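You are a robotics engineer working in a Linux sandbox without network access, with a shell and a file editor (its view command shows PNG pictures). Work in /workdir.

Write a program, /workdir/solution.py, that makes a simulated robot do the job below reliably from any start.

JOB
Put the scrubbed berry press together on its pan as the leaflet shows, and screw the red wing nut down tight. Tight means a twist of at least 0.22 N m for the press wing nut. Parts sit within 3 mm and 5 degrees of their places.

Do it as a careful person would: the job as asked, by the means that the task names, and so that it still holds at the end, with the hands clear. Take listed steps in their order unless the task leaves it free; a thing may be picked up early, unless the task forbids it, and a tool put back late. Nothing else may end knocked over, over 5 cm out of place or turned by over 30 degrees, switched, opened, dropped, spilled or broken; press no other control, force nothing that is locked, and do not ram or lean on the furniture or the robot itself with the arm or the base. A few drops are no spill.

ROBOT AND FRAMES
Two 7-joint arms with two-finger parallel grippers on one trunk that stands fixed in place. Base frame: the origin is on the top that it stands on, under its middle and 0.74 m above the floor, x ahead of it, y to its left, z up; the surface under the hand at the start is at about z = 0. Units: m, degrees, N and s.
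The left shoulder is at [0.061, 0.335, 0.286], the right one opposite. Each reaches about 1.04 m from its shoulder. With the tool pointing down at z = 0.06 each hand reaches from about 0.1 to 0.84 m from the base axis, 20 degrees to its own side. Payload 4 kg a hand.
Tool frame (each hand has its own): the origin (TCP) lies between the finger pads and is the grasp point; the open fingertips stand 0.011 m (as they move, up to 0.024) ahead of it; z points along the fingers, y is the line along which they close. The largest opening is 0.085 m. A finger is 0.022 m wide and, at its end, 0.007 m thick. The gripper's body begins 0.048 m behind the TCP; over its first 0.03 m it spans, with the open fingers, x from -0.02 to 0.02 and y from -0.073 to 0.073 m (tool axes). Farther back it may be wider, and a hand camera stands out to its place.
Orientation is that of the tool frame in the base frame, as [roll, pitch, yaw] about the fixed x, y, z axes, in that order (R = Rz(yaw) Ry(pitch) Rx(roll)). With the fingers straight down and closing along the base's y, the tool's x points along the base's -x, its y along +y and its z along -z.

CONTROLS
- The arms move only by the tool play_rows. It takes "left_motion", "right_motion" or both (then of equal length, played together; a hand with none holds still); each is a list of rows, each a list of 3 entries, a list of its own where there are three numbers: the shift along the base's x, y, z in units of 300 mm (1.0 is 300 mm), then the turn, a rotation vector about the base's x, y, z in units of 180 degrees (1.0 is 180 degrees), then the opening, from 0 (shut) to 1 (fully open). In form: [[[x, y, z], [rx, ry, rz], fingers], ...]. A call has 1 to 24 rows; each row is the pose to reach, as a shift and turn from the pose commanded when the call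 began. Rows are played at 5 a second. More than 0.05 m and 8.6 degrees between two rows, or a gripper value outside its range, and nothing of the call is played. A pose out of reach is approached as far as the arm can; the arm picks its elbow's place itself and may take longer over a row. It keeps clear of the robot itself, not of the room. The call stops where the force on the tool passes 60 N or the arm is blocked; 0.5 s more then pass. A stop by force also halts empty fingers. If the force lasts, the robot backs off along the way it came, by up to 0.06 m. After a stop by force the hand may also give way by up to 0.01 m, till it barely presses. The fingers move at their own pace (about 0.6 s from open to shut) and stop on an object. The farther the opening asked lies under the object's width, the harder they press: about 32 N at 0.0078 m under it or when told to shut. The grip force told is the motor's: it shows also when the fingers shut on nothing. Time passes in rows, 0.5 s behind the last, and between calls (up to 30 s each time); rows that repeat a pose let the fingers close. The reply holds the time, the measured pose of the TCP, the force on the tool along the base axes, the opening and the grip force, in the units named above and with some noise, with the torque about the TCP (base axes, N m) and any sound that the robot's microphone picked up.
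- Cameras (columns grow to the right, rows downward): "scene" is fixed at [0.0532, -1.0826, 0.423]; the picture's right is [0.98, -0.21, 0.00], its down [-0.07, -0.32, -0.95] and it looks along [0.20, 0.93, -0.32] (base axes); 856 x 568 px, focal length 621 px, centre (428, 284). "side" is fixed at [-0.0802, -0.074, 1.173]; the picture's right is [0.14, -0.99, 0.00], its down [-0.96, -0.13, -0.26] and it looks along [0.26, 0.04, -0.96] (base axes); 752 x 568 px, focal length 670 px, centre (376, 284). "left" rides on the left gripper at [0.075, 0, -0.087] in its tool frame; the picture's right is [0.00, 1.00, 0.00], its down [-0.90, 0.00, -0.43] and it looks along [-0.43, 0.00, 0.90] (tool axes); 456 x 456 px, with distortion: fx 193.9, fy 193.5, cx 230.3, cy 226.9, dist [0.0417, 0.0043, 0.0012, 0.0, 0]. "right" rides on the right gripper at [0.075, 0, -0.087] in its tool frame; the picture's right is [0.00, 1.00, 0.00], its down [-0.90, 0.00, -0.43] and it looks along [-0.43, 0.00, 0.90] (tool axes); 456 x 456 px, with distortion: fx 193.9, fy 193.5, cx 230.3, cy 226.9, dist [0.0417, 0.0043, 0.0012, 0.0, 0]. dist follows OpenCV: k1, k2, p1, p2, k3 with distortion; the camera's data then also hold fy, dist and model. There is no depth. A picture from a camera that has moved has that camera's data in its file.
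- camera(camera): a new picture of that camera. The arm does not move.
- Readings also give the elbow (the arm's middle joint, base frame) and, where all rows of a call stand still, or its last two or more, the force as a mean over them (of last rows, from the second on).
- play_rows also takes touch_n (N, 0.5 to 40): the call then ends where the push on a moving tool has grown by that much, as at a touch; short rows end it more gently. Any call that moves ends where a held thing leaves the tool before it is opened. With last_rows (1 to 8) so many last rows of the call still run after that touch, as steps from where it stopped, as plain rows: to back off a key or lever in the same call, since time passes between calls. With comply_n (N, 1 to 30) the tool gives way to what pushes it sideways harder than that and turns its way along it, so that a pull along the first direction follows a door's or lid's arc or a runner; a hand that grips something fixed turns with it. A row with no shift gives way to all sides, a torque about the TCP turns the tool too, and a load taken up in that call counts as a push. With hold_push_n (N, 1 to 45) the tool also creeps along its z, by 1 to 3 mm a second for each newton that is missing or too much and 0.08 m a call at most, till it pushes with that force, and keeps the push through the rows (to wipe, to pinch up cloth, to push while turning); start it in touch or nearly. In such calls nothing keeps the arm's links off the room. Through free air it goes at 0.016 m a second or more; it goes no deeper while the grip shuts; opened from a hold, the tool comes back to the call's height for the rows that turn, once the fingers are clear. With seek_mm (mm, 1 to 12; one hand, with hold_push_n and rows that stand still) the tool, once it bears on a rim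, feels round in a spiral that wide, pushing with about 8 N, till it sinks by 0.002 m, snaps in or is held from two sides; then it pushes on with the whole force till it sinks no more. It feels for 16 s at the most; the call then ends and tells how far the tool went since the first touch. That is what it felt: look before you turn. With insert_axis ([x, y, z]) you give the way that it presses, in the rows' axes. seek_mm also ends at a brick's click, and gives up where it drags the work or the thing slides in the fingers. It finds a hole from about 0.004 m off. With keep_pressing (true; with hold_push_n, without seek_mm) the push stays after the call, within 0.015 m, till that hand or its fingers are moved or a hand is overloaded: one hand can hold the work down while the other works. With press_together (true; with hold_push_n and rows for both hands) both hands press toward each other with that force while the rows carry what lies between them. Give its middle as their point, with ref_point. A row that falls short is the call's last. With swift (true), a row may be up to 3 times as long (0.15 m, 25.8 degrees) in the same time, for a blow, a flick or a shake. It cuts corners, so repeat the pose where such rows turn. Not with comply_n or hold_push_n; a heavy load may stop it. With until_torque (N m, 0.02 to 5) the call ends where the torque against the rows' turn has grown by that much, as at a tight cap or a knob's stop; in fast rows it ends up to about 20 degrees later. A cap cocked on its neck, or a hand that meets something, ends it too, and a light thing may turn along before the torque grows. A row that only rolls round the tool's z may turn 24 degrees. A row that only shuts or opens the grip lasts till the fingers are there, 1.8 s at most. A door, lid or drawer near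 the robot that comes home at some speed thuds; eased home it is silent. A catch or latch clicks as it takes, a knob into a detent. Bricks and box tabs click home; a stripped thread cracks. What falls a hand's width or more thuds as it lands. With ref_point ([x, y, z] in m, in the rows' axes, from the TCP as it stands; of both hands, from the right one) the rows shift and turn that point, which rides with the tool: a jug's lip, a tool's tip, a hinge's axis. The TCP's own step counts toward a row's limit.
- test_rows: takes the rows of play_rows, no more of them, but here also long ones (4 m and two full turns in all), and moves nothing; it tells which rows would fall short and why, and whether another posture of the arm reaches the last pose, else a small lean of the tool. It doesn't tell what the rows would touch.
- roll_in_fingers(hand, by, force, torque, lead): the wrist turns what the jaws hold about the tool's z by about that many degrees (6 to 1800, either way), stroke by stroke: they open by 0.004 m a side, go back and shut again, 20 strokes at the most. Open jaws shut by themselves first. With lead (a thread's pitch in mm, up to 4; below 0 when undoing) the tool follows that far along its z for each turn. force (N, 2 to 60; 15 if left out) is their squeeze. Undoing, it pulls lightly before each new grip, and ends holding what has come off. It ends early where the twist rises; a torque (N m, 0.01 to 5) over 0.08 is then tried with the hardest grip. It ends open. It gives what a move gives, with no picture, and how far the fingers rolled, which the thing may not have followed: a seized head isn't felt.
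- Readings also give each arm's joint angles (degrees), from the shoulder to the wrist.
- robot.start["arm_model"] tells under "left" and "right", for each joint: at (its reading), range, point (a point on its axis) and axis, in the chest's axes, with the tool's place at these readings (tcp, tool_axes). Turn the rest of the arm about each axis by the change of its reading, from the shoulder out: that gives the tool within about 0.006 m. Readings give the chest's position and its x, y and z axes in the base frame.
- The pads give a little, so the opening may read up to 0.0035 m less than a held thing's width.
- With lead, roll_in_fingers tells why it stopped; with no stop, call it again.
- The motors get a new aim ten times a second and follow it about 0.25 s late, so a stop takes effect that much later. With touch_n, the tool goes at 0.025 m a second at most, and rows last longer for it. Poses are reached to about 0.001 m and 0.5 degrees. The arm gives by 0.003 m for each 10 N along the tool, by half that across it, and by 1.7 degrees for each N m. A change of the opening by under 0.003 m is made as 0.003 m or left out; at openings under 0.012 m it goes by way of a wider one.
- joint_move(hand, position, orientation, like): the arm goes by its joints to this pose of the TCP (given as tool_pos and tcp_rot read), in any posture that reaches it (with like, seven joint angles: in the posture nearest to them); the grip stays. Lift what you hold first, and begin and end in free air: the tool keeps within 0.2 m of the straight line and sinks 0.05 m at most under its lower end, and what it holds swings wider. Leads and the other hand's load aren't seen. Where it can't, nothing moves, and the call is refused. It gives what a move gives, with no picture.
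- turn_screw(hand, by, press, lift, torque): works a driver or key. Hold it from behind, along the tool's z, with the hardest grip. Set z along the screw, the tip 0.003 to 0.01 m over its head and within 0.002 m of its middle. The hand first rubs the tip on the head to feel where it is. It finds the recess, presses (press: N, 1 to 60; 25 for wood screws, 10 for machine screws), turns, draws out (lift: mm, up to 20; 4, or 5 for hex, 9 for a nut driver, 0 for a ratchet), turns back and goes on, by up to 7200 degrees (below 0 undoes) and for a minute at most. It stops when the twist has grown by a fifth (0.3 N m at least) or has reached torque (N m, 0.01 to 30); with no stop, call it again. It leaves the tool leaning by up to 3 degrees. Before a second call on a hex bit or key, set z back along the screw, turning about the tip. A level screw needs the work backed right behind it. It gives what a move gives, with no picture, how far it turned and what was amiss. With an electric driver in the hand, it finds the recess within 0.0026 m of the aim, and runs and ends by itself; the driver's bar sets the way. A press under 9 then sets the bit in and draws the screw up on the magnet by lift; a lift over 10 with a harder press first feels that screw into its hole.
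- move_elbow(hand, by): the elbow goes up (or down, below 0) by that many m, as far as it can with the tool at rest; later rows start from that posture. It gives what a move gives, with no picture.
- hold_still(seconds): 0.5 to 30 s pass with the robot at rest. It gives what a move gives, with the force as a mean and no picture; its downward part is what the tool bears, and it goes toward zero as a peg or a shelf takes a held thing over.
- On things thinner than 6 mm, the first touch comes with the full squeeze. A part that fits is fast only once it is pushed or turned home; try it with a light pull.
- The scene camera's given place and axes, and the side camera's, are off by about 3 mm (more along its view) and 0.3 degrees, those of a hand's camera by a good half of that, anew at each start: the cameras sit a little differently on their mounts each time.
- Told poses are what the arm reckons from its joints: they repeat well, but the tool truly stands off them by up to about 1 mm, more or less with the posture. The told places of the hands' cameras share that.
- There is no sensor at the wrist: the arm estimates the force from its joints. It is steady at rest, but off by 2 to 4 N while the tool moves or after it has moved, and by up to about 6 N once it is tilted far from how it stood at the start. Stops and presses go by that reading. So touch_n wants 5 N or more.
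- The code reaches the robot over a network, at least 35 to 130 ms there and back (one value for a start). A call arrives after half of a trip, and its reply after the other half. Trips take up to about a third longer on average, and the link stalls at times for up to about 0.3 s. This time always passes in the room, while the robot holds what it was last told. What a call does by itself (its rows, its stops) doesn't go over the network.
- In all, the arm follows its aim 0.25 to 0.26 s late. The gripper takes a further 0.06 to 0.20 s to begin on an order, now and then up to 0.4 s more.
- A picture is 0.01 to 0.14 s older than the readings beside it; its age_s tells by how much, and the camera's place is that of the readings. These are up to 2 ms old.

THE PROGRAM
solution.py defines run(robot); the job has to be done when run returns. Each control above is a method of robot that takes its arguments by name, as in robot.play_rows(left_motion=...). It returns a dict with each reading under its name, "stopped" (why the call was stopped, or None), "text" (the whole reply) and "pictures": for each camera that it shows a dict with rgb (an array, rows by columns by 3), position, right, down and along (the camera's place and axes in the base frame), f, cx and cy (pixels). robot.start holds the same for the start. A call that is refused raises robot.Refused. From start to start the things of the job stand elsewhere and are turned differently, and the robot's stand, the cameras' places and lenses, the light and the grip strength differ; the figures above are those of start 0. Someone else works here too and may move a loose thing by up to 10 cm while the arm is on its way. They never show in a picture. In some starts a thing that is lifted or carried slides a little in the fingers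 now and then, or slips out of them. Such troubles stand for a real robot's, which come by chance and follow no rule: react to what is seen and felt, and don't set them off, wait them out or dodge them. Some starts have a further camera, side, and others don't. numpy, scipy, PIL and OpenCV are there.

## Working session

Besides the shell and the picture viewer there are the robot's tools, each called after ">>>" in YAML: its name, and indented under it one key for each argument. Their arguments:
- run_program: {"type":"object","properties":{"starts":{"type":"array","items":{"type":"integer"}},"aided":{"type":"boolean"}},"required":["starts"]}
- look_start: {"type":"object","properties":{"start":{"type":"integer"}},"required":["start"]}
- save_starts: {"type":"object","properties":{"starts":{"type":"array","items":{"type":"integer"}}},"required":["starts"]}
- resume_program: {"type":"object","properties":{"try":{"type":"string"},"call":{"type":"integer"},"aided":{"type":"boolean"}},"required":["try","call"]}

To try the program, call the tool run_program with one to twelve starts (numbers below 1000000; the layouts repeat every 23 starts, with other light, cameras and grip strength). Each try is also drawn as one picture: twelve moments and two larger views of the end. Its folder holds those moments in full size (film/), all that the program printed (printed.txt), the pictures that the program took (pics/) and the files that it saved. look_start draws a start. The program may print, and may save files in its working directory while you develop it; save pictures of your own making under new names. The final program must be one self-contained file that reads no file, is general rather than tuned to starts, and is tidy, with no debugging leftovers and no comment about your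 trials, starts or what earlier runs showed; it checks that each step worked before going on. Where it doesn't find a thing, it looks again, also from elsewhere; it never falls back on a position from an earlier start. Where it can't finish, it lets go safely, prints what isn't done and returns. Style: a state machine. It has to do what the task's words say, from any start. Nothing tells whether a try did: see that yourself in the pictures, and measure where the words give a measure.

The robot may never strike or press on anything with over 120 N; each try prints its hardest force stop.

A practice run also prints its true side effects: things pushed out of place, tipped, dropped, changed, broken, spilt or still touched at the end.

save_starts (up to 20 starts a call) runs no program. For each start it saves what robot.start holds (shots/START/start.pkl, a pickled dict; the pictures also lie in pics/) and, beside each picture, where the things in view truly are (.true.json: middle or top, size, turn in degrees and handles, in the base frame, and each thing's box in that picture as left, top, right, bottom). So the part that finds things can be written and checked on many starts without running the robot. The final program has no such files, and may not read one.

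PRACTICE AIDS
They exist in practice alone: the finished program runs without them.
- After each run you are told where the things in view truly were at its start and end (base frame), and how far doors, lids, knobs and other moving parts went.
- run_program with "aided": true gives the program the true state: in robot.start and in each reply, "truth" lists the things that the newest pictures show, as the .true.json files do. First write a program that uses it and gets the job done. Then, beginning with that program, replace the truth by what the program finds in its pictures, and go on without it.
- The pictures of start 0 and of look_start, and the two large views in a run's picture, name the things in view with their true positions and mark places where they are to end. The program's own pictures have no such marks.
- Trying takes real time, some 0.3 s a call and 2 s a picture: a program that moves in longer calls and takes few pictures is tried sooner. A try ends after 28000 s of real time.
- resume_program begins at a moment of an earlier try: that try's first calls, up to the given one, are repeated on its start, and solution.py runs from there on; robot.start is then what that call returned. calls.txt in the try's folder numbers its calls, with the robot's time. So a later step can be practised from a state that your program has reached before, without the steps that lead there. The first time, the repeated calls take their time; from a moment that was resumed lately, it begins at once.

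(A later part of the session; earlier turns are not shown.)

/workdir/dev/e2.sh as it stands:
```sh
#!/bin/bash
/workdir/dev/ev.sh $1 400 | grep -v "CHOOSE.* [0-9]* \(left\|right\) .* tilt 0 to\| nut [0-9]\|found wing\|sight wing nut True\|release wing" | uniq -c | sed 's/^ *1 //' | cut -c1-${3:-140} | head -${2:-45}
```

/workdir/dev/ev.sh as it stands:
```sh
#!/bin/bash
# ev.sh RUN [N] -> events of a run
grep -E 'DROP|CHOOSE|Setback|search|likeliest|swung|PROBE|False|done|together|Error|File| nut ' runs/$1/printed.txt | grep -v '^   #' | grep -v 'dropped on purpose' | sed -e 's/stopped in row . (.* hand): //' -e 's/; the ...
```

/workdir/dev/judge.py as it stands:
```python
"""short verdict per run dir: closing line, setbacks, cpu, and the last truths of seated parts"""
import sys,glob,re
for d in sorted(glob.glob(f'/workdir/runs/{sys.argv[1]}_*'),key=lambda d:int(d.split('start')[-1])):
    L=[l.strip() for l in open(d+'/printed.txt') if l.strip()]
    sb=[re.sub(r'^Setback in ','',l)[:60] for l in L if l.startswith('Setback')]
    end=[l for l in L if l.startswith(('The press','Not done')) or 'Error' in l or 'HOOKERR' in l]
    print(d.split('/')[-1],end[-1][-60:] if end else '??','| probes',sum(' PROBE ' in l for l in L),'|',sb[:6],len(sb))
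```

```bash
cd /workdir/dev; (time python3 plan_all.py 0 1 2 3 4 5 6 7 8 9 10 11 > /tmp/pa0.txt 2>&1 &  python3 plan_all.py 12 13 14 15 16 17 18 19 20 21 22 > /tmp/pa1.txt 2>&1; wait) 2>&1 | tail -3; cat /tmp/pa0.txt /tmp/pa1.txt | cut -c1-330; cat hook.py
```

```text
real	6m43.701s
user	6m39.733s
sys	0m0.655s
0 str:0.7l0 dra:1.0l0 pre:1.0r0 spa:0.7r0 spa:0.7r0 spa:0.9r0 sta:0.7l0 sta:0.7l0 sta:0.6l1 sta:0.6l1 sta:0.7l1 sta:0.9l0 sta:0.7l1 sta:0.8l1 hoo:1.2r0 col:1.1l0  32
1 str:1.1l0 dra:1.1l0 pre:1.0r0 spa:0.6r0 spa:0.6r0 spa:0.9r0s sta:0.6r0 sta:0.6r0 sta:0.7r0 sta:0.6r0 sta:0.6r0 sta:0.6r0 sta:0.7r0 sta:0.9r0 hoo:0.9r2 col:0.6r1  29
2 str:1.3r1s dra:1.1r0 pre:0.9r0 spa:0.5r0 spa:0.6r0 spa:0.6r0 sta:0.8r1 sta:0.7r1 sta:0.6r2 sta:0.7l1 sta:0.6l0 sta:0.6l0 sta:0.8l1 sta:0.7l3 hoo:0.9l0 col:0.7l1  33
3 str:0.8r0 dra:1.2r3[ASIDE](8s) dra:0.9r0 pre:0.8r0 spa:0.6r0 spa:0.6r0 spa:0.8r1 sta:0.6r0 sta:0.6r1 sta:0.6r1 sta:0.6r0 sta:0.6r0 sta:0.7r0 sta:0.7r1 sta:0.6r1 hoo:1.0l2 col:0.6l0  42
4 str:0.8r1 dra:1.1r0 pre:0.8r0 spa:0.5r0 spa:0.6r0 spa:0.8r0s sta:0.6r2 sta:0.6r2 sta:0.7r1 sta:0.6r2 sta:0.6l0 sta:0.6l0 sta:0.6l1 sta:0.6l1 hoo:1.4l0 col:0.7l0  33
5 str:0.7r0 dra:1.2r0 pre:0.8r0 spa:0.6r0 spa:0.7r0 spa:1.2r3s sta:0.7r1 sta:0.6r1 sta:0.6r1 sta:0.6l0 sta:0.6l0 sta:0.7l0 sta:0.7l1 sta:0.9l1 hoo:1.0l3 col:0.6l0  32
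6 str:1.0l0 dra:1.0l2 pre:0.8l0 spa:0.7l0 spa:0.8l0 spa:1.3r1 sta:0.7r0 sta:0.7r0 sta:0.6r2 sta:1.0r0 sta:0.6r2 sta:0.8r1 sta:0.7r1 sta:1.2r3 hoo:1.1l0 col:0.7l1  32
7 str:0.8l0 dra:1.5r0 pre:0.9r0 spa:0.6r0 spa:0.6r0 spa:0.6r0 sta:0.6r0 sta:0.5r0 sta:0.6r0 sta:0.6r0 sta:0.6r0 sta:0.6r0 sta:0.7r0 sta:0.6r1 hoo:1.1l2 col:0.7l1  32
8 str:0.7l0 dra:1.5l3s[ASIDE] dra:1.1l0 pre:0.9l0 spa:0.7l0 spa:0.9l0 spa:0.7r0 sta:0.7r0 sta:0.6r0 sta:0.6r0 sta:0.7r0 sta:0.7r1 sta:0.9r1 sta:0.7r2 sta:1.3r1 hoo:1.0l0 col:0.6l1  35
9 str:1.0l2s dra:1.0l0 pre:0.9l0 spa:0.7l1 spa:0.7r0 spa:0.7r0 sta:0.5r0 sta:0.5r0 sta:0.6r0 sta:0.6r0 sta:0.6r0 sta:0.5r0 sta:0.5r0 sta:0.6r0 hoo:1.0l0 col:1.1l0s  32
10 str:0.8l1 dra:1.4l2 pre:1.0r0 spa:0.5r0 spa:0.7r0 spa:0.8r0 sta:0.7r0 sta:0.5r0 sta:0.6r0 sta:0.6r0 sta:0.7r0 sta:0.7r0 sta:0.7r0 sta:0.8r0 hoo:1.1l0 col:0.8r0  32
11 str:0.7l0 dra:1.4r0 pre:0.7r0 spa:0.6r0 spa:0.7r0 spa:1.1l1 sta:0.7l0 sta:0.6l1 sta:0.7l1 sta:0.7l1 sta:0.9l0 sta:0.9l0 sta:0.6l1 sta:0.6l1 hoo:1.2l0 col:1.4l0  30
12 str:0.7l0 dra:1.0l0 pre:0.9l0 spa:0.6l0 spa:0.7r0 spa:1.2r1s sta:0.6r0 sta:0.5r0 sta:0.6r0 sta:0.6r0 sta:0.7r0 sta:0.6r0 sta:0.7r0 sta:0.7r0 hoo:1.1l2 col:0.7r0  32
13 str:0.7r1 dra:1.3r0s pre:0.7r0 spa:0.5r0 spa:0.5r1 spa:0.7r0 sta:0.8r0 sta:0.7r0 sta:0.9r0s sta:1.0r0s sta:0.7r1 sta:0.6r1 sta:0.6r2 sta:0.6r2 hoo:1.5l0 col:0.6l1  32
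14 str:0.8r0 dra:1.2r0 pre:0.8r0 spa:0.5r0 spa:0.6r0 spa:0.9l3 sta:0.7l1 sta:0.9l1 sta:0.7l3 sta:0.7l3 sta:0.8r0 sta:0.7r0 sta:0.9r1 sta:0.6r2 hoo:1.0l0 col:1.0l1s  31
15 str:0.7r0 dra:1.0r4[ASIDE](8s) dra:0.9r0 pre:1.0r0 spa:0.5r0 spa:0.6r0 spa:0.8r0 sta:0.7r0 sta:0.6r0 sta:0.6r0 sta:0.7r0 sta:0.8r0 sta:0.7r1 sta:0.7r1 sta:0.8r0 hoo:1.2l4 col:0.7l1  41
16 str:1.1l1s dra:1.0l0 pre:1.0l0 spa:0.6l0 spa:0.7l0 spa:1.0l3 sta:0.8l0 sta:0.7l1 sta:0.7l1 sta:0.8l1 sta:0.7r0 sta:0.7r0 sta:0.7r0 sta:0.8r0 hoo:1.1r2s col:0.7r0  33
17 str:0.8r0 dra:1.3r0s pre:1.0r0 spa:0.5r0 spa:0.6r0 spa:0.6r0 sta:0.8r1 sta:0.7r1 sta:0.7l0 sta:0.6l1 sta:0.7l0 sta:0.7l0 sta:0.8l1 sta:0.8l3 hoo:0.8l0 col:0.6l1  34
18 str:0.7l1 dra:1.4r4s[ASIDE] dra:1.3r2 pre:0.9r0 spa:0.6r0 spa:0.9r0 spa:0.7r0 sta:0.7r0 sta:0.6r0 sta:0.7r0 sta:0.6r1 sta:0.7r0 sta:0.6r1 sta:0.6r1 sta:0.9r0 hoo:0.9l0 col:0.7r0  38
19 str:0.7r0 dra:1.0r0 pre:1.0r0 spa:0.5r0 spa:0.5r0 spa:0.8r1 sta:0.6r2 sta:0.9r1 sta:0.6r1 sta:0.8l1 sta:0.9l1 sta:1.1l1 sta:1.2l1 sta:1.3l3 hoo:1.0l0 col:0.6l1  30
20 str:0.9r1 dra:1.0r0 pre:0.9r0 spa:0.6r0 spa:0.5r0 spa:0.7r0 sta:0.6r2 sta:0.6r2 sta:0.6r2 sta:0.7r2 sta:0.8l0 sta:0.8l0 sta:0.8l1 sta:0.7l3 hoo:0.9l0 col:0.6l1  34
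21 str:1.1r1s dra:1.1r0 pre:0.9r0 spa:0.6r0 spa:0.8r0 spa:0.9r1 sta:0.9r0 sta:0.7r1 sta:0.6r1 sta:0.7l0 sta:0.8l0 sta:0.8l0 sta:1.1l0 sta:0.8l3 hoo:0.8l0 col:0.6l1  33
22 str:0.8l0 dra:1.4l0 pre:0.9l0 spa:0.6l0 spa:0.7l0 spa:0.8r0 sta:0.6r0 sta:0.6r0 sta:0.7r0 sta:0.6r0 sta:0.6r0 sta:0.6r0 sta:0.6r0 sta:0.7r0 hoo:1.0l0 col:0.6l1  32


# ---- dev hook
import pickle as _pickle, time as _time, traceback as _tb
np.set_printoptions(precision=4, suppress=True, linewidth=220)
_L = {'r': {}, 'n': 0, 'sup': None}
def _wrap(owner, name, after=None, before=None):
    f = owner[name] if isinstance(owner, dict) else getattr(owner, name, None)
    if f is None: return
    def g(*a, **k):
        b = before(*a, **k) if before else None
        out = f(*a, **k)
        try:
            if after: after(b, out, *a, **k)
        except Exception as e: print('HOOKERR', name, repr(e))
        return out
    g.__name__ = name
    if isinstance(owner, dict): owner[name] = g
    else: setattr(owner, name, g)
def _mm(v): return np.round(np.array(v) * 1e3, 1).tolist()
def _truth(body):
    T = _L['r'].get('truth')
    if not T: return None
    t = min(T, key=lambda t: length(np.array(t['centre']) - body.middle))
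    return t if length(np.array(t['centre']) - body.middle) < 0.03 else None
def _err(body, R=np.eye(3)):
    t = _truth(body)
    return ('err', _mm((body.middle - t['centre']) @ R), 'tilt', t['tilt']) if t else ()
def _sight(b, out, job, part, *a, **k):
    print('@%d sight' % _L['n'], part.kind.name, out, np.round(_L['sup'], 2).tolist(), _mm((part.pose - b)[:2, 3]), *_err(part, part.pose[:3, :3] if part.kind is STAVE else np.eye(3)))
def _inhand(b, out, body, view, *a, **k):
    print('@%d inhand' % _L['n'], _mm(out), *_err(Body(body.shape, shift(z=-out) @ body.pose), np.column_stack([unit(view.tool[:3, 0] * [1, 1, 0]), view.tool[:3, 1], UP])))
def _measure(b, out, job):
    print('      pan', _mm((out - job.pans[job.task.arm].pose @ job.task.seat.pose)[:3, 3]))
def _choose(b, out, job):
    t = job.task
    if t and out and out.__name__ == 'approach':
        print('@%d CHOOSE' % _L['n'], t.part.kind.name, SEATS.index(t.seat) if t.seat in SEATS else 'ASIDE', t.arm.hand, 'grip', (t.part.kind.grips + t.part.kind.spare_grips + t.part.kind.lying_grips).index(t.grip), 'course', t.way.course[0, 0], 'tilt', round(angle_between(t.part.pose[:3, 2], UP)), 'to tilt', round(angle_between(t.seat.pose[:3, 2], UP)), 'cost', round(t.way.cost, 1), _mm(t.part.pose[:2, 3]), 'cpu', round(_time.process_time()))
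def _nut(b, out, job):
    t = job.task
    print('@%d nut' % _L['n'], t.strokes, 'torque', t.torque, 'z', _mm(t.part.pose[2, 3] - t.seat.pose[2, 3]), 'lag', round(wrapped(heading(t.part.pose[:2, 0]) - heading(t.arm.pose[:2, 0]), 180)), np.round(_L['sup'], 2).tolist(), 'q7', round(np.degrees(t.arm.posture[6])))
def _release(job):
    print('@%d release' % _L['n'], job.task.part.kind.name, 'off', _mm(job.task.arm.pose[:3, 3] - job.task.way.end[:3, 3]))
def _cands(b, out, kind, *a, **k):
    print('@%d found' % _L['n'], kind.name, [np.round(c.pose[:2, 3], 3).tolist() for c in out])
def _search(b, out, job):
    p = job.task.part
    print('@%d search' % _L['n'], p.kind.name, _mm(p.middle), 'tilt', round(angle_between(p.pose[:3, 2], UP)), *_err(p))
def _likeliest(b, out, kind, bodies, views, others, fav=()):
    print('@%d likeliest' % _L['n'], sorted({(round(float(s), 2), n, round(angle_between(b.pose[:3, 2], UP))) for b in [*bodies, *fav] for s, n in [support(b, views, others)]})[::-1][:5])
def _swung(b, out, body, view, *a):
    print('@%d swung' % _L['n'], np.round(difference(out.pose, body.pose).reshape(2, 3) @ view.tool[:3, :3] * [[1e3], [1]], 1).ravel().tolist(), 'sup', round(support(out, [view])[0], 2), 'tilt', round(angle_between(out.pose[:3, 2], UP), 1), *_err(out))
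def _rise(arm, h, *a, **k):
    if h < 0.3 and _tb.extract_stack()[-3].name == 'insert': print('@%d PROBE' % _L['n'], round(arm.height, 4))
def _snapshot(job, what, n):
    w, t = job.world, job.task
    if not w or not job.parts: return None
    return dict(what=what, n=n, parts=[(p.kind.name, p.pose.copy(), SEATS.index(p.seat) if p.seat else None, p in w.things) for p in job.parts],
                rack=job.rack.pose.copy(), pan=w.pan.pose, pans=[job.pans[a].pose for a in job.arms], leaf=w.furniture[-1].pose if w.furniture[-1].shape is LEAFLET else None,
                lens=[(a.lens.mount, a.lens.cast) for a in job.arms], q=[a.posture for a in job.arms], opening=[a.opening for a in job.arms], active=job.active and job.arms.index(job.active), setbacks=job.setbacks,
                task=t and dict(part=job.parts.index(t.part), arm=job.arms.index(t.arm), foot=t.foot.copy(), seat=t.seat.pose, grip=(t.grip.pose, t.grip.width), end=t.way.end, course=t.way.course, top=t.way.top, hold=t.hold))
def _snap(what):
    def before(job):
        with open('snap.pkl', 'ab') as f: _pickle.dump(_snapshot(job, what, _L['n']), f)
    return before
if 'Job' in globals():
    _perched = perched
    perched = lambda *a: list(_perched(*a))
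    for _w in ('choose', 'search', 'approach', 'carry'): _wrap(Job, _w, None, _snap(_w))
    _wrap(globals(), 'support', lambda b, out, *a, **k: _L.update(sup=out))
    _wrap(Job, 'search', _search); _wrap(globals(), 'likeliest', _likeliest); _wrap(globals(), 'swung', _swung)
    _wrap(globals(), 'slide', _inhand); _wrap(globals(), 'candidates', _cands)
    _wrap(Job, 'sight', _sight, lambda job, part, *a, **k: part.pose.copy()); _wrap(Job, 'measure', _measure); _wrap(Job, 'choose', _choose)
    _wrap(Job, 'inspect_nut', _nut); _wrap(Job, 'release', None, _release); _wrap(Arm, 'rise_to', None, _rise)
class _Logged:
    def __init__(s, robot):
        s.robot, s.start, s.Refused, s.n = robot, robot.start, robot.Refused, 0
        s.f = open('log.pkl', 'wb'); _pickle.dump(('start', {}, robot.start), s.f); s.t0 = _time.time()
    def __getattr__(s, name):
        def call(**kw):
            s.n += 1; t = _time.time()
            try:
                r = getattr(s.robot, name)(**kw)
            except s.robot.Refused as e:
                _pickle.dump((name, kw, str(e)), s.f); print('   #%d' % s.n, name, 'REFUSED', e); raise
            _pickle.dump((name, kw, r), s.f); s.f.flush(); _L['r'] = r; _L['n'] = s.n
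            h = kw.get('hand') or kw.get('camera') or ('left' if 'left_motion' in kw else 'right')
            o = {k: v for k, v in kw.items() if not k.endswith('motion') and k not in ('hand', 'position', 'orientation')}
            if 'like' in o: o['like'] = np.round(o['like']).astype(int).tolist()
            if h + '_tool_pos' in r:
                known = set(s.start) | {'truth'}
                extra = {k: v for k, v in r.items() if k not in known and 'mean' not in k and 'joints allow' not in k}
                print('   #%d %.1fs(%d)' % (s.n, r['time_s'], _time.time() - s.t0), name[:5], h[0], len(kw.get(h + '_motion', '')), o or '', r[h + '_tool_pos'], r[h + '_tcp_rot'], 'F', r[h + '_wrist_force'], 'T', r[h + '_ft_torque'],
                      'w', r[h + '_gripper_width'], r[h + '_grip_force'], 'q', np.round(r[h + '_joint angles']).astype(int).tolist(), r['stopped'] or '', extra or '', list(r['pictures']) or '')
            else:
                print('   #%d' % s.n, name, o, '' if name == 'camera' else r['text'][:300])
            return r
        return call
_run = run
def run(robot):
    try:
        _run(_Logged(robot))
    except Exception:
        print(_tb.format_exc())
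    print('cpu', _time.process_time())
    print('\n' * 3000)
```

>>> run_program:
  starts: [86,68]
  aided: true

```text
start 86: the program ran to its end; ended at 1198 s after 640 calls; force stops 0; side effects: none; picture: runs/034_start86/film.png
truly, at the start (base frame, m): outlet strainer middle [0.144, 0.12, 0.018], turned 149.0 degrees; drain plate middle [0.127, -0.001, 0.01], turned 16.0 degrees; wooden press plate middle [0.137, -0.209, 0.015], turned 61.0 degrees; spacer block middle [0.277, -0.006, 0.011], turned -7.0 degrees; spacer block middle [0.419, -0.002, 0.011], turned -92.0 degrees; spacer block middle [0.281, -0.112, 0.011], turned 170.0 degrees; thrust collar middle [0.398, -0.181, 0.005], turned -76.0 degrees; oak stave middle [0.298, 0.409, 0.054], turned -82.0 degrees; oak stave middle [0.344, 0.415, 0.054], turned -82.0 degrees; oak stave middle [0.389, 0.422, 0.054], turned -82.0 degrees; oak stave middle [0.435, 0.428, 0.054], turned -82.0 degrees; oak stave middle [0.307, 0.344, 0.054], turned -82.0 degrees; oak stave middle [0.353, 0.35, 0.054], turned -82.0 degrees; oak stave middle [0.398, 0.356, 0.054], turned -82.0 degrees; oak stave middle [0.444, 0.362, 0.054], turned -82.0 degrees; basket hoop middle [0.327, 0.584, 0.022], turned -179.0 degrees
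truly, at the end (base frame, m): outlet strainer middle [0.224, 0.175, 0.061], turned 119.0 degrees; drain plate middle [0.315, 0.175, 0.065], turned -12.0 degrees; wooden press plate middle [0.315, 0.175, 0.074], turned 1.0 degrees; spacer block middle [0.315, 0.176, 0.122], turned -8.0 degrees; spacer block middle [0.315, 0.175, 0.1], turned -92.0 degrees; spacer block middle [0.315, 0.175, 0.144], turned 140.0 degrees; thrust collar middle [0.315, 0.175, 0.16], turned -121.0 degrees; oak stave middle [0.276, 0.214, 0.103], turned -135.0 degrees; oak stave middle [0.315, 0.231, 0.103], turned 0.0 degrees; oak stave middle [0.355, 0.215, 0.103], turned -45.0 degrees; oak stave middle [0.315, 0.119, 0.103], turned -180.0 degrees; oak stave middle [0.259, 0.175, 0.103], turned -90.0 degrees; oak stave middle [0.276, 0.136, 0.103], turned -45.0 degrees; oak stave middle [0.354, 0.135, 0.103], turned -135.0 degrees; oak stave middle [0.371, 0.175, 0.103], turned -90.0 degrees; basket hoop middle [0.315, 0.175, 0.155], turned 90.0 degrees

start 68: the program ran to its end; ended at 1286 s after 691 calls; force stops 0; side effects: none; picture: runs/034_start68/film.png
truly, at the start (base frame, m): outlet strainer middle [0.456, -0.147, 0.018], turned -159.0 degrees; drain plate middle [0.158, -0.241, 0.01], turned 89.0 degrees; wooden press plate middle [0.176, -0.472, 0.015], turned -118.0 degrees; spacer block middle [0.333, -0.435, 0.011], turned -159.0 degrees; spacer block middle [0.213, -0.339, 0.011], turned -119.0 degrees; spacer block middle [0.386, -0.219, 0.011], turned -174.0 degrees; thrust collar middle [0.339, -0.323, 0.005], turned -115.0 degrees; oak stave middle [0.135, 0.111, 0.054], turned -66.0 degrees; oak stave middle [0.177, 0.129,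 0.054], turned -66.0 degrees; oak stave middle [0.219, 0.148, 0.054], turned -66.0 degrees; oak stave middle [0.261, 0.166, 0.054], turned -66.0 degrees; oak stave middle [0.161, 0.05, 0.054], turned -66.0 degrees; oak stave middle [0.203, 0.069, 0.054], turned -66.0 degrees; oak stave middle [0.245, 0.087, 0.054], turned -66.0 degrees; oak stave middle [0.288, 0.105, 0.054], turned -66.0 degrees; basket hoop middle [0.372, 0.341, 0.022], turned -11.0 degrees
truly, at the end (base frame, m): outlet strainer middle [0.224, -0.075, 0.061], turned 80.0 degrees; drain plate middle [0.314, -0.075, 0.065], turned 59.0 degrees; wooden press plate middle [0.315, -0.075, 0.074], turned -58.0 degrees; spacer block middle [0.314, -0.075, 0.1], turned -99.0 degrees; spacer block middle [0.314, -0.075, 0.122], turned -119.0 degrees; spacer block middle [0.314, -0.076, 0.144], turned -174.0 degrees; thrust collar middle [0.315, -0.076, 0.16], turned -71.0 degrees; oak stave middle [0.371, -0.075, 0.103], turned -90.0 degrees; oak stave middle [0.355, -0.115, 0.103], turned -135.0 degrees; oak stave middle [0.315, -0.019, 0.103], turned 180.0 degrees; oak stave middle [0.275, -0.035, 0.103], turned 45.0 degrees; oak stave middle [0.275, -0.115, 0.103], turned -45.0 degrees; oak stave middle [0.259, -0.075, 0.103], turned -90.0 degrees; oak stave middle [0.315, -0.131, 0.103], turned 180.0 degrees; oak stave middle [0.354, -0.036, 0.103], turned -45.0 degrees; basket hoop middle [0.314, -0.075, 0.155], turned -90.0 degrees
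```

```bash
cd /workdir; python3 dev/judge.py 034; dev/e2.sh 034_start86 22 200; echo; dev/e2.sh 034_start68 22 200
```

```text
034_start68 ess is put together. Its wing nut is down and took 0.46 N m. | probes 0 | ['approach: the spacer is not where it was'] 1
034_start86 ess is put together. Its wing nut is down and took 0.86 N m. | probes 2 | [] 0
@443 likeliest [(0.8, 373, 0), (0.65, 367, 6), (0.59, 360, 7), (0.58, 405, 6), (0.58, 342, 8)]
@493 PROBE 0.2176
@498 PROBE 0.2178
The press is put together. Its wing nut is down and took 0.86 N m.

@127 sight spacer False [-0.01, 95.0] [0.0, 0.0]
Setback in approach: the spacer is not where it was
@137 likeliest [(0.84, 443, 0), (0.26, 418, 90), (0.02, 459, 0)]
@137 likeliest [(0.84, 443, 0), (0.84, 442, 4), (0.84, 441, 4)]
@137 search spacer [440.6, -156.8, 11.0] tilt 0 err [-0.4, 0.2, 0.0] tilt 0
@474 likeliest [(0.8, 376, 0), (0.71, 368, 5), (0.63, 360, 6), (0.62, 401, 4), (0.62, 341, 8)]
The press is put together. Its wing nut is down and took 0.46 N m.
```

```bash
cd /workdir; cat dev/x12.py; cat dev/x8.py; cat src/f_find.py
```

```text
# ---- experiment: rings stood on edge, nut turned over
Job.open_seats = property(lambda s: [seat for seat in SEATS[:6] + SEATS[15:] if not any(p.seat is seat for p in s.parts)])
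_stunts = {2: 1, 3: 1, 15: 1, 16: 2}
_choose12 = Job.choose
def choose(self):
    if not self.open_seats: return self.finish
    seat = self.open_seats[0]; i, kind = SEATS.index(seat), seat.kind
    loose = [p for p in self.parts if p.kind is kind and not p.seat]
    if all(p.upright for p in loose):
        if _stunts.get(i):
            _stunts[i] -= 1
            rest = shift(z=0.0095) @ turn("y", 116) @ shift(-0.0455, 0, -0.022) if kind is NUT else kind.fallen[0]
            to_pan = inverse(self.world.pan.pose)
            picks = self.picks(loose, kind.spare_grips + kind.grips, (STRAIGHT, SLANTED))
            task = self.best_task(picks, lambda part: [Seat(kind, to_pan @ shift(*spot) @ turn("z", a) @ rest, rest[2, 3], short=0.002) for spot in self.free_spots(part)[:3] for a in range(10, 360, 60)])
            print('@%d DROP stunt' % _L['n'], kind.name, bool(task))
            if task:
                self.task, self.setbacks = task, 0
                return self.approach
        if kind is NUT:
            print('@%d DROP nut upright, done' % _L['n'])
            return self.finish
    return _choose12(self)
Job.choose = choose


# ---- experiment: some parts are first put aside
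_queue = None
_choose0 = Job.choose
def choose(self):
    global _queue
    if _queue is None:
        rng = np.random.default_rng(int(abs(self.readings.robot.start['left_tool_pos'][0] * 1e4)))
        _queue = [NUT] + list(rng.choice([HOOP, COLLAR, DRAIN_PLATE, PRESS_PLATE, SPACER], 1))
        self.rng = rng
    while _queue:
        kind = _queue.pop(0)
        part = next(p for p in self.parts if p.kind is kind)
        G = kind.grips + kind.spare_grips
        for i in self.rng.permutation(len(G)):
            task = self.best_task(self.picks([part], [G[i]], (STRAIGHT, SLANTED, FLAT)), lambda p: [s for s in self.standing_room(p) if length((self.world.pan.pose @ s.pose)[:3, 3] - p.middle) > 0.06])
            if task:
                self.task = task
                return self.approach
    return _choose0(self)
Job.choose = choose


# ---------------------------------------------------------------- finding things

def grid(centre, half, spacing, z=0.0):
    """Points of a level square or oblong about centre."""
    steps = [np.arange(-count, count + 1) * spacing for count in np.round(np.broadcast_to(half, 2) / spacing)]
    return np.stack(np.meshgrid(centre[0] + steps[0], centre[1] + steps[1], [z], indexing="ij"), axis=-1)[:, :, 0]


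def placement(body, offsets, line_maps, others=(), samples=100):
    """The body shifted by that of the offsets which best fits the line maps (one for each view), and its score."""
    total, count = np.zeros(len(offsets)), np.full(len(offsets), 0.3 * samples)
    for view, lines in line_maps.items():
        edges = body.visible_edges(view, others, masked=False)
        edges = edges[::len(edges) // samples + 1]
        points = apply(body.pose, edges[:, :3])
        x, y = view.outline(points, edges[:, 3:] @ body.pose[:3, :3].T)[1].T
        pixels = view.project(points + offsets[:, None])
        found, clear = lookup(lines, pixels), lookup(view.clear, pixels)
        total += ((found[..., 0] * (x * x - y * y) + found[..., 1] * 2 * x * y) * clear).sum(axis=1)
        count += clear.sum(axis=1)
    scores = total / count
    return scores.max(), Body(body.shape, shift(*offsets[scores.argmax()]) @ body.pose)


def best_placement(shape, poses, half, spacing, views, others=(), axes=np.eye(3)):
    """The body that fits the pictures best, of those at the poses or up to half off them along the first two axes."""
    offsets = grid((0, 0), half, spacing).reshape(-1, 3) @ axes.T
    line_maps = {view: blurred(view.lines, max(1.0, 0.5 * spacing * view.focal[0] / length(view.eye - poses[0][:3, 3])))
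                 for view in views}
    return max((placement(Body(shape, pose), offsets, line_maps, others) for pose in poses), key=first)[1]


def relocated(body, views, others, turning=3.0, within=0.003):
    """The body where the views show it, if that is within a short way of its pose. It may turn about the upright."""
    body = best_placement(body.shape, [body.pose], within, 0.001, views, others)
    return refined(body, views, (0.002, 0.002, 0, 0, 0, turning), others, reaches=(3, 2))


def pushed(body, views, others, within):
    """The body, or else the same up to within off and turned, if the views show it there and not where it was."""
    before = support(body, views, others)[0]
    if before > 0.55:
        return body
    poses = [body.pose @ turn("z", angle) for angle in range(-21, 22, 3)]
    found = relocated(best_placement(body.shape, poses, within, 0.004, views, others), views, others)
    return found if support(found, views, others)[0] > max(before + 0.15, 0.4) else body


def leaned(stave, slot, views, others):
    """The pose of the stave in its slot. It is taken to lean as before, unless the views clearly show otherwise."""
    poses = (slot @ STAVE.turns[:, None] @ LEANS).reshape(-1, 4, 4)
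    poses = sorted(poses, key=lambda pose: np.abs(pose - stave.pose).sum())
    before = support(Body(stave.shape, poses[0]), views, others)[0]
    if before > 0.5:
        return poses[0]
    score, pose = max(((support(Body(stave.shape, pose), views, others)[0], pose) for pose in poses[1:3]), key=first)
    return pose if score > max(before + 0.15, 0.4) else poses[0]


def nearest_views(point, views, count=6):
    return sorted((view for view in views if view.sees(point)), key=lambda view: length(view.eye - point))[:count]


def learn_cast(view):
    """Takes the colour of the bare table, which fills most of the view, as neutral."""
    points = grid((0.28, view.eye[1]), (0.26, 0.4), 0.01).reshape(-1, 3)
    view.lens.cast = view.lens.cast + np.median(view.hues(points[view.sees(points)]), axis=0)


def find_pan(views):
    """The pan with its outlet on any of the ring's flats, or None."""
    points = grid((0.35, 0.0), (0.4, 0.7), 0.005, 0.06)
    votes = sum(view.sees(points) * np.where(view.hues(points)[..., 0] < -0.12, 1.0, -1.0) for view in views)
    disc = length(grid((0, 0), 0.14, 0.005))
    kernel = np.select([disc < 0.11, (disc > 0.125) & (disc < 0.14)], [1.0, -1.0])
    match = cv2.filter2D(np.sign(votes), -1, kernel, borderType=cv2.BORDER_CONSTANT)
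    x, y, _ = points[np.unravel_index(match.argmax(), match.shape)]
    pan = best_placement(PAN, [shift(x, y) @ turn("z", angle) for angle in range(160, 205, 5)], 0.033, 0.003, views)
    pan = refined(pan, views, (0.005, 0.005, 0, 0, 0, 4))
    score, count = support(pan, views)
    return pan if score > 0.3 and count > 150 else None


def sighted_pan(pan, view, others=()):
    """The pan where this one view shows it, which shares the errors of the hand that took the view."""
    pan = best_placement(PAN, [pan.pose], 0.007, 0.001, [view], others)
    return refined(pan, [view], (0.002, 0.002, 0.002, 0, 0, 0.5), others, reaches=(2.5, 2, 2))


def calibrate(lens, pan, views):
    """Learns where the camera truly sits from views of the pan from several sides; gives the pan."""
    slopes = np.vstack([np.hstack([np.eye(3, 2), -view.tool[:3, :3]]) for view in views])
    offsets = np.concatenate([sighted_pan(pan, view).middle - pan.middle for view in views])
    found = np.linalg.solve(slopes.T @ slopes + np.diag([0, 0, 0.02, 0.02, 0.02]), slopes.T @ offsets)
    pan, lens.mount = Body(PAN, shift(*found[:2]) @ pan.pose), shift(*found[2:]) @ lens.mount
    for reaches in ((3, 2, 2), (1.5, 1.5)):
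        def moved(values, start=pan.pose):
            return nudged(start, [values[0], values[1], 0, 0, 0, values[2]])

        def place(values, view):
            return view.camera @ inverse(nudged(np.eye(4), values[3:])) @ inverse(view.camera) @ moved(values)

        found = fit_edges([(view, pan.visible_edges(view)) for view in views], place,
                          (0.002, 0.002, 3, 0.002, 0.002, 0.002, 0.05, 0.05, 0.1), reaches)
        pan, lens.mount = Body(PAN, moved(found)), lens.mount @ nudged(np.eye(4), found[3:])
    return pan


def turn_to_outlet(pan, views):
    """The turn that makes the pan's x axis point to the hole in its floor, or None. Stains have less contrast."""
    patch = grid((OUTLET, 0), 0.008, 0.002, FLOOR).reshape(-1, 3)
    greys = np.array([[lookup(view.image, view.project(apply(pan.pose @ turned, patch))).mean(axis=1) for view in views]
                      for turned in POCKET_TURNS])
    contrasts = np.median(greys.std(axis=2) / (greys.mean(axis=2) + 1), axis=1)
    return POCKET_TURNS[contrasts.argmax()] if contrasts.max() > 1.5 * np.sort(contrasts)[-2] else None


def find_leaflet(views, pan):
    """The leaflet on its stand behind the pan, or None."""
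    centre = pan.pose[:3, 3] + [0.22, 0, 0]
    views = nearest_views(centre, views, 8)
    poses = [shift(*centre) @ turn("z", angle) for angle in range(-15, 16, 3)]
    leaflet = best_placement(LEAFLET, poses, (0.12, 0.36), 0.01, views)
    leaflet = refined(leaflet, views, (0.01, 0.01, 0, 0, 0, 3), reaches=(6, 4, 3))
    return leaflet if support(leaflet, views)[0] > 0.5 else None


def tinted(kind, view, points):
    return length(view.hues(points) - kind.hue) < 0.06 + 0.2 * length(np.array(kind.hue))


def likeness(kind, views, cells, others, glinting):
    """In what share of the views each cell looks like the kind. Metal is as grey as the bench, but not blank."""
    votes, count = np.zeros(cells.shape[:2]), np.full(cells.shape[:2], 0.3)
    for view in views:
        pixels = view.project(cells)
        weight = lookup(view.free_of(others), pixels) * np.clip(unit(view.eye - cells)[..., 2] * 2 - 0.8, 0, 1)
        alike = tinted(kind, view, cells)
        if kind.hue == METAL:
            alike = alike * lookup(view.glints if glinting else view.busy, pixels)
        votes += weight * alike
        count += weight
    return votes / count


def patches(kind, views, centre, half, others, lying=False):
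    """Places on the bench about centre that look like the kind, each after its merit; the best first.

    A standing strainer is best known by the glint on its top.
    """
    spacing, glinting = 0.004, kind is STRAINER and not lying
    cells = grid(centre, half, spacing, 0.034 if glinting else min(kind.shape.middle[2], 0.02))
    radius = kind.shape.radius if lying else length(kind.shape.points[:, :2]).max()
    inside = length(grid((0, 0), 1.5 * radius + 0.008, spacing)) < radius
    kernel = inside / inside.sum() - 0.5 * ~inside / (~inside).sum()
    match = cv2.filter2D(likeness(kind, views, cells, others, glinting), -1, kernel, borderType=cv2.BORDER_CONSTANT)
    while match.max() > 0.03:
        cell = cells[np.unravel_index(match.argmax(), match.shape)]
        yield match.max(), cell
        match[length(cells - cell) < 1.3 * radius + 0.01] = 0


def tinted_share(kind, body, views, others=()):
    points = body.middle + 0.7 * (body.points - body.middle)
    shown = np.array([lookup(view.free_of(others), view.project(points)) for view in views])
    return (shown * [tinted(kind, view, points) for view in views]).sum() / (shown.sum() + 1)


def overlap(body, others):
    """How deep the body lies in any of the others."""
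    return -min(other.distance(body.points, 0.01).min() for other in others)


def turned_to_lugs(hoop, views, others):
    """The pose of the hoop that has its lugs on the right two of its eight flats."""
    lugs = Shape(*hoop.shape.solids, edges=[edge for lug in LUGS for edge in lug.rims if edge[:, 2].max() > 0.022])
    return max((hoop.pose @ turn("z", angle) for angle in range(0, HOOP.period, 45)),
               key=lambda pose: support(Body(lugs, pose), views, others)[0])


def candidates(kind, views, centre, half, others, count, rest=np.eye(4)):
    """Up to count bodies of the kind on the bench about centre, in the pose rest; the likeliest first."""
    period, found = kind.period if abs(rest[2, 2]) > 0.5 else 360, []
    within = 0.012 + length(kind.shape.points[:, :2]).max() / 5
    for merit, cell in itertools.islice(patches(kind, views, centre, half, others), count + 3):
        near = nearest_views(cell, views)
        poses = [shift(*cell[:2]) @ turn("z", angle) @ rest for angle in range(0, period or 1, 9)]
        body = best_placement(kind.shape, poses, within, 0.003, near, others)
        body = refined(body, near, (0.004, 0.004, 0, 0, 0, 5 * bool(period)), others)
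        if kind is HOOP:
            body.pose = turned_to_lugs(body, near, others)
        if overlap(body, others) < 0.007 and tinted_share(kind, body, near, others) > 0.3:
            score, points = support(body, near, others)
            found.append((score * points / (points + 60) + 0.6 * merit, body))
    return [body for score, body in sorted(found, key=first, reverse=True) if score > kind.sure + 0.15][:count]


def sieve_wall(views, centre, others):
    """The middle of the holed wall that a lying strainer near centre turns upward, and the heading of its axis.

    The holes fill a band that is longer about the axis than along it. Without enough holes, both are None.
    """
    cells = grid(centre, 0.04, 0.001, 0.024)
    holes = np.mean([lookup(view.holes * view.free_of(others), view.project(cells)) for view in views], axis=0)
    density = blurred(holes, 5)
    if density.max() < 0.06:
        return None, None
    middle = cells[np.unravel_index(density.argmax(), density.shape)]
    band = length(cells - middle) < 0.015
    return middle, heading(np.linalg.eigh(np.cov(cells[band][:, :2].T, aweights=holes[band]))[1][:, 0])


def lying_strainer(views, centre, others):
    """The strainer if near views show it on its side about centre, else None. Its edges alone would mislead."""
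    middle, axis = sieve_wall(views, centre, others)
    if middle is None:
        return None
    rest = shift(*-apply(ON_ITS_SIDE, SIEVE_MIDDLE)[:2]) @ ON_ITS_SIDE
    poses = [shift(*middle[:2]) @ turn("z", axis + flip + angle) @ rest
             for flip in (0, 180) for angle in range(-21, 22, 3)]
    return best_placement(STRAINER.shape, poses, 0.001, 0.001, views, others)


def unexplained_lines(view, others):
    """The view's line map without the edges of the known bodies and the drawings on the leaflet."""
    mask = view.uncovered(apply(body.pose, body.shape.hulls[0]) for body in others if body.shape is LEAFLET)
    for body in others:
        for pixel in view.project(apply(body.pose, body.visible_edges(view, others)[:, :3])).round().astype(int):
            cv2.circle(mask, pixel.tolist(), 2, 0, -1)
    return blurred(view.lines * mask[..., None], 1.5)


def laid_down(kind, body):
    """The body laid exactly on the bench if it lies about so, else None."""
    for lying in kind.lying:
        laid = Body(body.shape, shift(*body.middle[:2]) @ turn("z", heading(body.pose[:2, 2])) @ lying)
        if laid.distance(body.points).max() < 0.0045:
            return laid
    return None


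def wedged(slot, views, others):
    """The likeliest ways for a stave to stand askew in the slot, tilted toward one of its edges."""
    offsets = 0.002 * np.array(list(itertools.product(range(-8, 9), (-1, 0, 1), range(15)))) @ slot[:3, :3].T
    line_maps = {view: unexplained_lines(view, others) for view in views}
    found = [placement(Body(STAVE.shape, slot @ lean @ turn("y", angle)), offsets, line_maps, others, samples=60)
             for lean in LEANS for angle in range(-48, 49, 3)]
    return [refined(body, views, (0.002,) * 3 + (3,) * 3, others, reaches=(3, 2))
            for _, body in sorted(found, key=first, reverse=True)[:3]]


def toppled(kind, views, foot, others):
    """Bodies of the kind that lie or lean near where its foot came down, each with its foot toward that point."""
    shape, spacing = kind.shape, 0.005
    cells = np.stack([grid(foot, 0.15, spacing, z) for z in np.arange(spacing, 0.17, spacing)], axis=2)
    tints = np.array([tinted(kind, view, cells) for view in views])
    alike = (tints & [view.sees(cells) for view in views]).sum(axis=0)
    unlike = (~tints & [lookup(view.free_of(others), view.project(cells)) > 0.99 for view in views]).sum(axis=0)
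    room = (alike >= 2) & (unlike <= (alike > 2)) & (np.min([body.distance(cells, 0.01) for body in others], 0) > 0)
    middles, padded = np.argwhere(room[..., :24]), np.pad(room, 10)
    line_maps = {view: unexplained_lines(view, others) for view in views}
    core, found = np.array([(x, 0, z) for x in (-0.01, 0.01) for z in (-0.038, 0, 0.038)]), []
    for tilt, roll in itertools.product((2, *range(10, 91, 10)), np.arange(0, 180, 22.5)):
        for yaw in np.arange(0, 360 if tilt < 90 else 180, 10 / np.sin(np.radians(tilt))):
            attitude = turn("z", yaw) @ turn("y", tilt) @ turn("z", roll)
            steps = np.round(apply(attitude, core) / spacing).astype(int) + 10
            places = cells[tuple(middles[padded[tuple((middles[:, None] + steps).T)].all(axis=0)].T)]
            if len(places):
                centre = places.mean(axis=0)
                body = Body(shape, shift(*centre) @ attitude @ shift(*-shape.middle))
                found.append(placement(body, places - centre, line_maps, samples=30))
    for _, body in sorted(found, key=first, reverse=True)[:12]:
        body = refined(body, views, (0.004,) * 3 + (10,) * 3, others, reaches=(4, 3, 3, 2))
        if length(apply(body.pose, 2 * shape.middle) - foot * [1, 1, 0]) < length(body.pose[:3, 3] - foot * [1, 1, 0]):
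            body.pose = body.pose @ shift(*2 * shape.middle) @ turn("x", 180)
        sunk = max(-body.points[:, 2].min(), 0)
        body.pose = shift(z=sunk) @ body.pose
        body = laid_down(kind, body) or body
        if sunk < 0.005 and all(other.distance(apply(body.pose, core + shape.middle)).min() > 0 for other in others):
            yield body


def perched(kind, views, foot, others):
    """Bodies of the kind that have come down on something near the point foot, and rest there level or askew."""
    line_maps = {view: unexplained_lines(view, others) for view in views}

    def best(poses, layers, count):
        found = [placement(Body(kind.shape, pose), offsets.reshape(-1, 3), line_maps, samples=50)
                 for pose in poses for offsets in layers]
        return [body for _, body in sorted(found, key=first, reverse=True)[:count]]

    poses = [shift(*foot[:2]) @ turn("z", angle) for angle in range(0, 45 if kind is HOOP else kind.period or 1, 12)]
    level, = best(poses, [grid((0, 0), 0.16, 0.005, z) for z in np.arange(0, 0.17, 0.01)], 1)
    if kind is HOOP:
        level.pose = turned_to_lugs(level, views, others)
    poses = [swivelled(level.pose, level.middle, apply(turn("z", azimuth), (tilt, 0, 0)))
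             for tilt in range(0, 51, 10) for azimuth in range(0, 360 if tilt else 1, 30)]
    for body in best(poses, [0.003 * np.array(list(itertools.product(range(-4, 5), repeat=3)))], 4):
        body = refined(body, views, (0.003,) * 3 + (5, 5, 5 * bool(kind.period)), others)
        if body.points[:, 2].min() > -0.004 and overlap(body, others) < 0.005:
            yield body


def likeliest(kind, bodies, views, others, favoured=()):
    """That of the bodies which the views bear out best, or None if they bear out none. The favoured need less.

    The colour has to be right too, save for the thin kinds.
    """
    scores = [(score * count / (count + 20) + 0.1 * (body in favoured), body) for body in (*bodies, *favoured)
              if kind in (STAVE, HOOP) or tinted_share(kind, body, views) > 0.3
              for score, count in [support(body, views, others)]]
    score, body = max(scores, key=first, default=(0, None))
    return body if score > (0.5 if kind is STAVE else kind.sure) else None


def swung(body, view):
    """The held body as the view shows it: it may have swung a little between the pads."""
    return refined(body, [view], (0.001, 0, 0.001, 0, 1.5, 0), reaches=(3, 2), axes=view.tool[:3, :3])


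def sagged(hoop, view, pivot):
    """The held hoop as the view shows it: if the pads have no more than the end of its lug, its far side sags."""
    axis, slides = unit(np.cross(UP, hoop.middle - pivot)), np.arange(-0.016, 0.017, 0.001)[:, None]
    poses, line_maps = [swivelled(hoop.pose, pivot, angle * axis) for angle in range(-4, 13)], {view: view.lines}
    _, found = max((placement(Body(hoop.shape, pose), slides * pose[:3, 2], line_maps) for pose in poses), key=first)
    found = refined(found, [view], (0.0005, 0.0005, 0.002, 1, 1, 0.5), reaches=(3, 2))
    askew = angle_between(found.pose[:3, 2], hoop.pose[:3, 2]) > 2
    return found if askew and support(found, [view])[0] > support(hoop, [view])[0] + 0.03 else hoop


def cocked(hoop, views, others):
    """The ways in which a hoop that seems to sit on the staves could be caught on their tops, fitted to the views."""
    poses = [swivelled(np.eye(4), apply(turned, (-0.06, 0, 0.017)), -8 * turned[:3, 1]) for turned in POCKET_TURNS]
    return [refined(Body(hoop.shape, hoop.pose @ pose), views, (0.002, 0.002, 0.001, 1, 1, 1), others)
            for pose in poses + [shift(z=0.017)]]


def slide(body, view, so_far):
    """How much farther the view shows the held body to have slid down between the pads than was thought so far."""
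    edges = body.visible_edges(view)
    points = apply(body.pose, edges[:, :3])
    pixels, normals = view.outline(points, edges[:, 3:] @ body.pose[:3, :3].T)
    telling = np.minimum(((view.project(points - 0.001 * UP) - pixels) * normals).sum(axis=1) ** 2, 0.25)
    drops = np.arange(-0.001, 0.025, 0.0005) - so_far
    pixels = view.project(points - drops[:, None, None] * UP)
    weights = telling * lookup(view.clear, pixels)
    scores = (view.agreement(pixels, normals) * weights).sum(axis=1) / (weights.sum(axis=1) + 0.3)
    return drops[(scores - 0.12 * np.minimum(np.abs(drops) / 0.003, 1)).argmax()]
```

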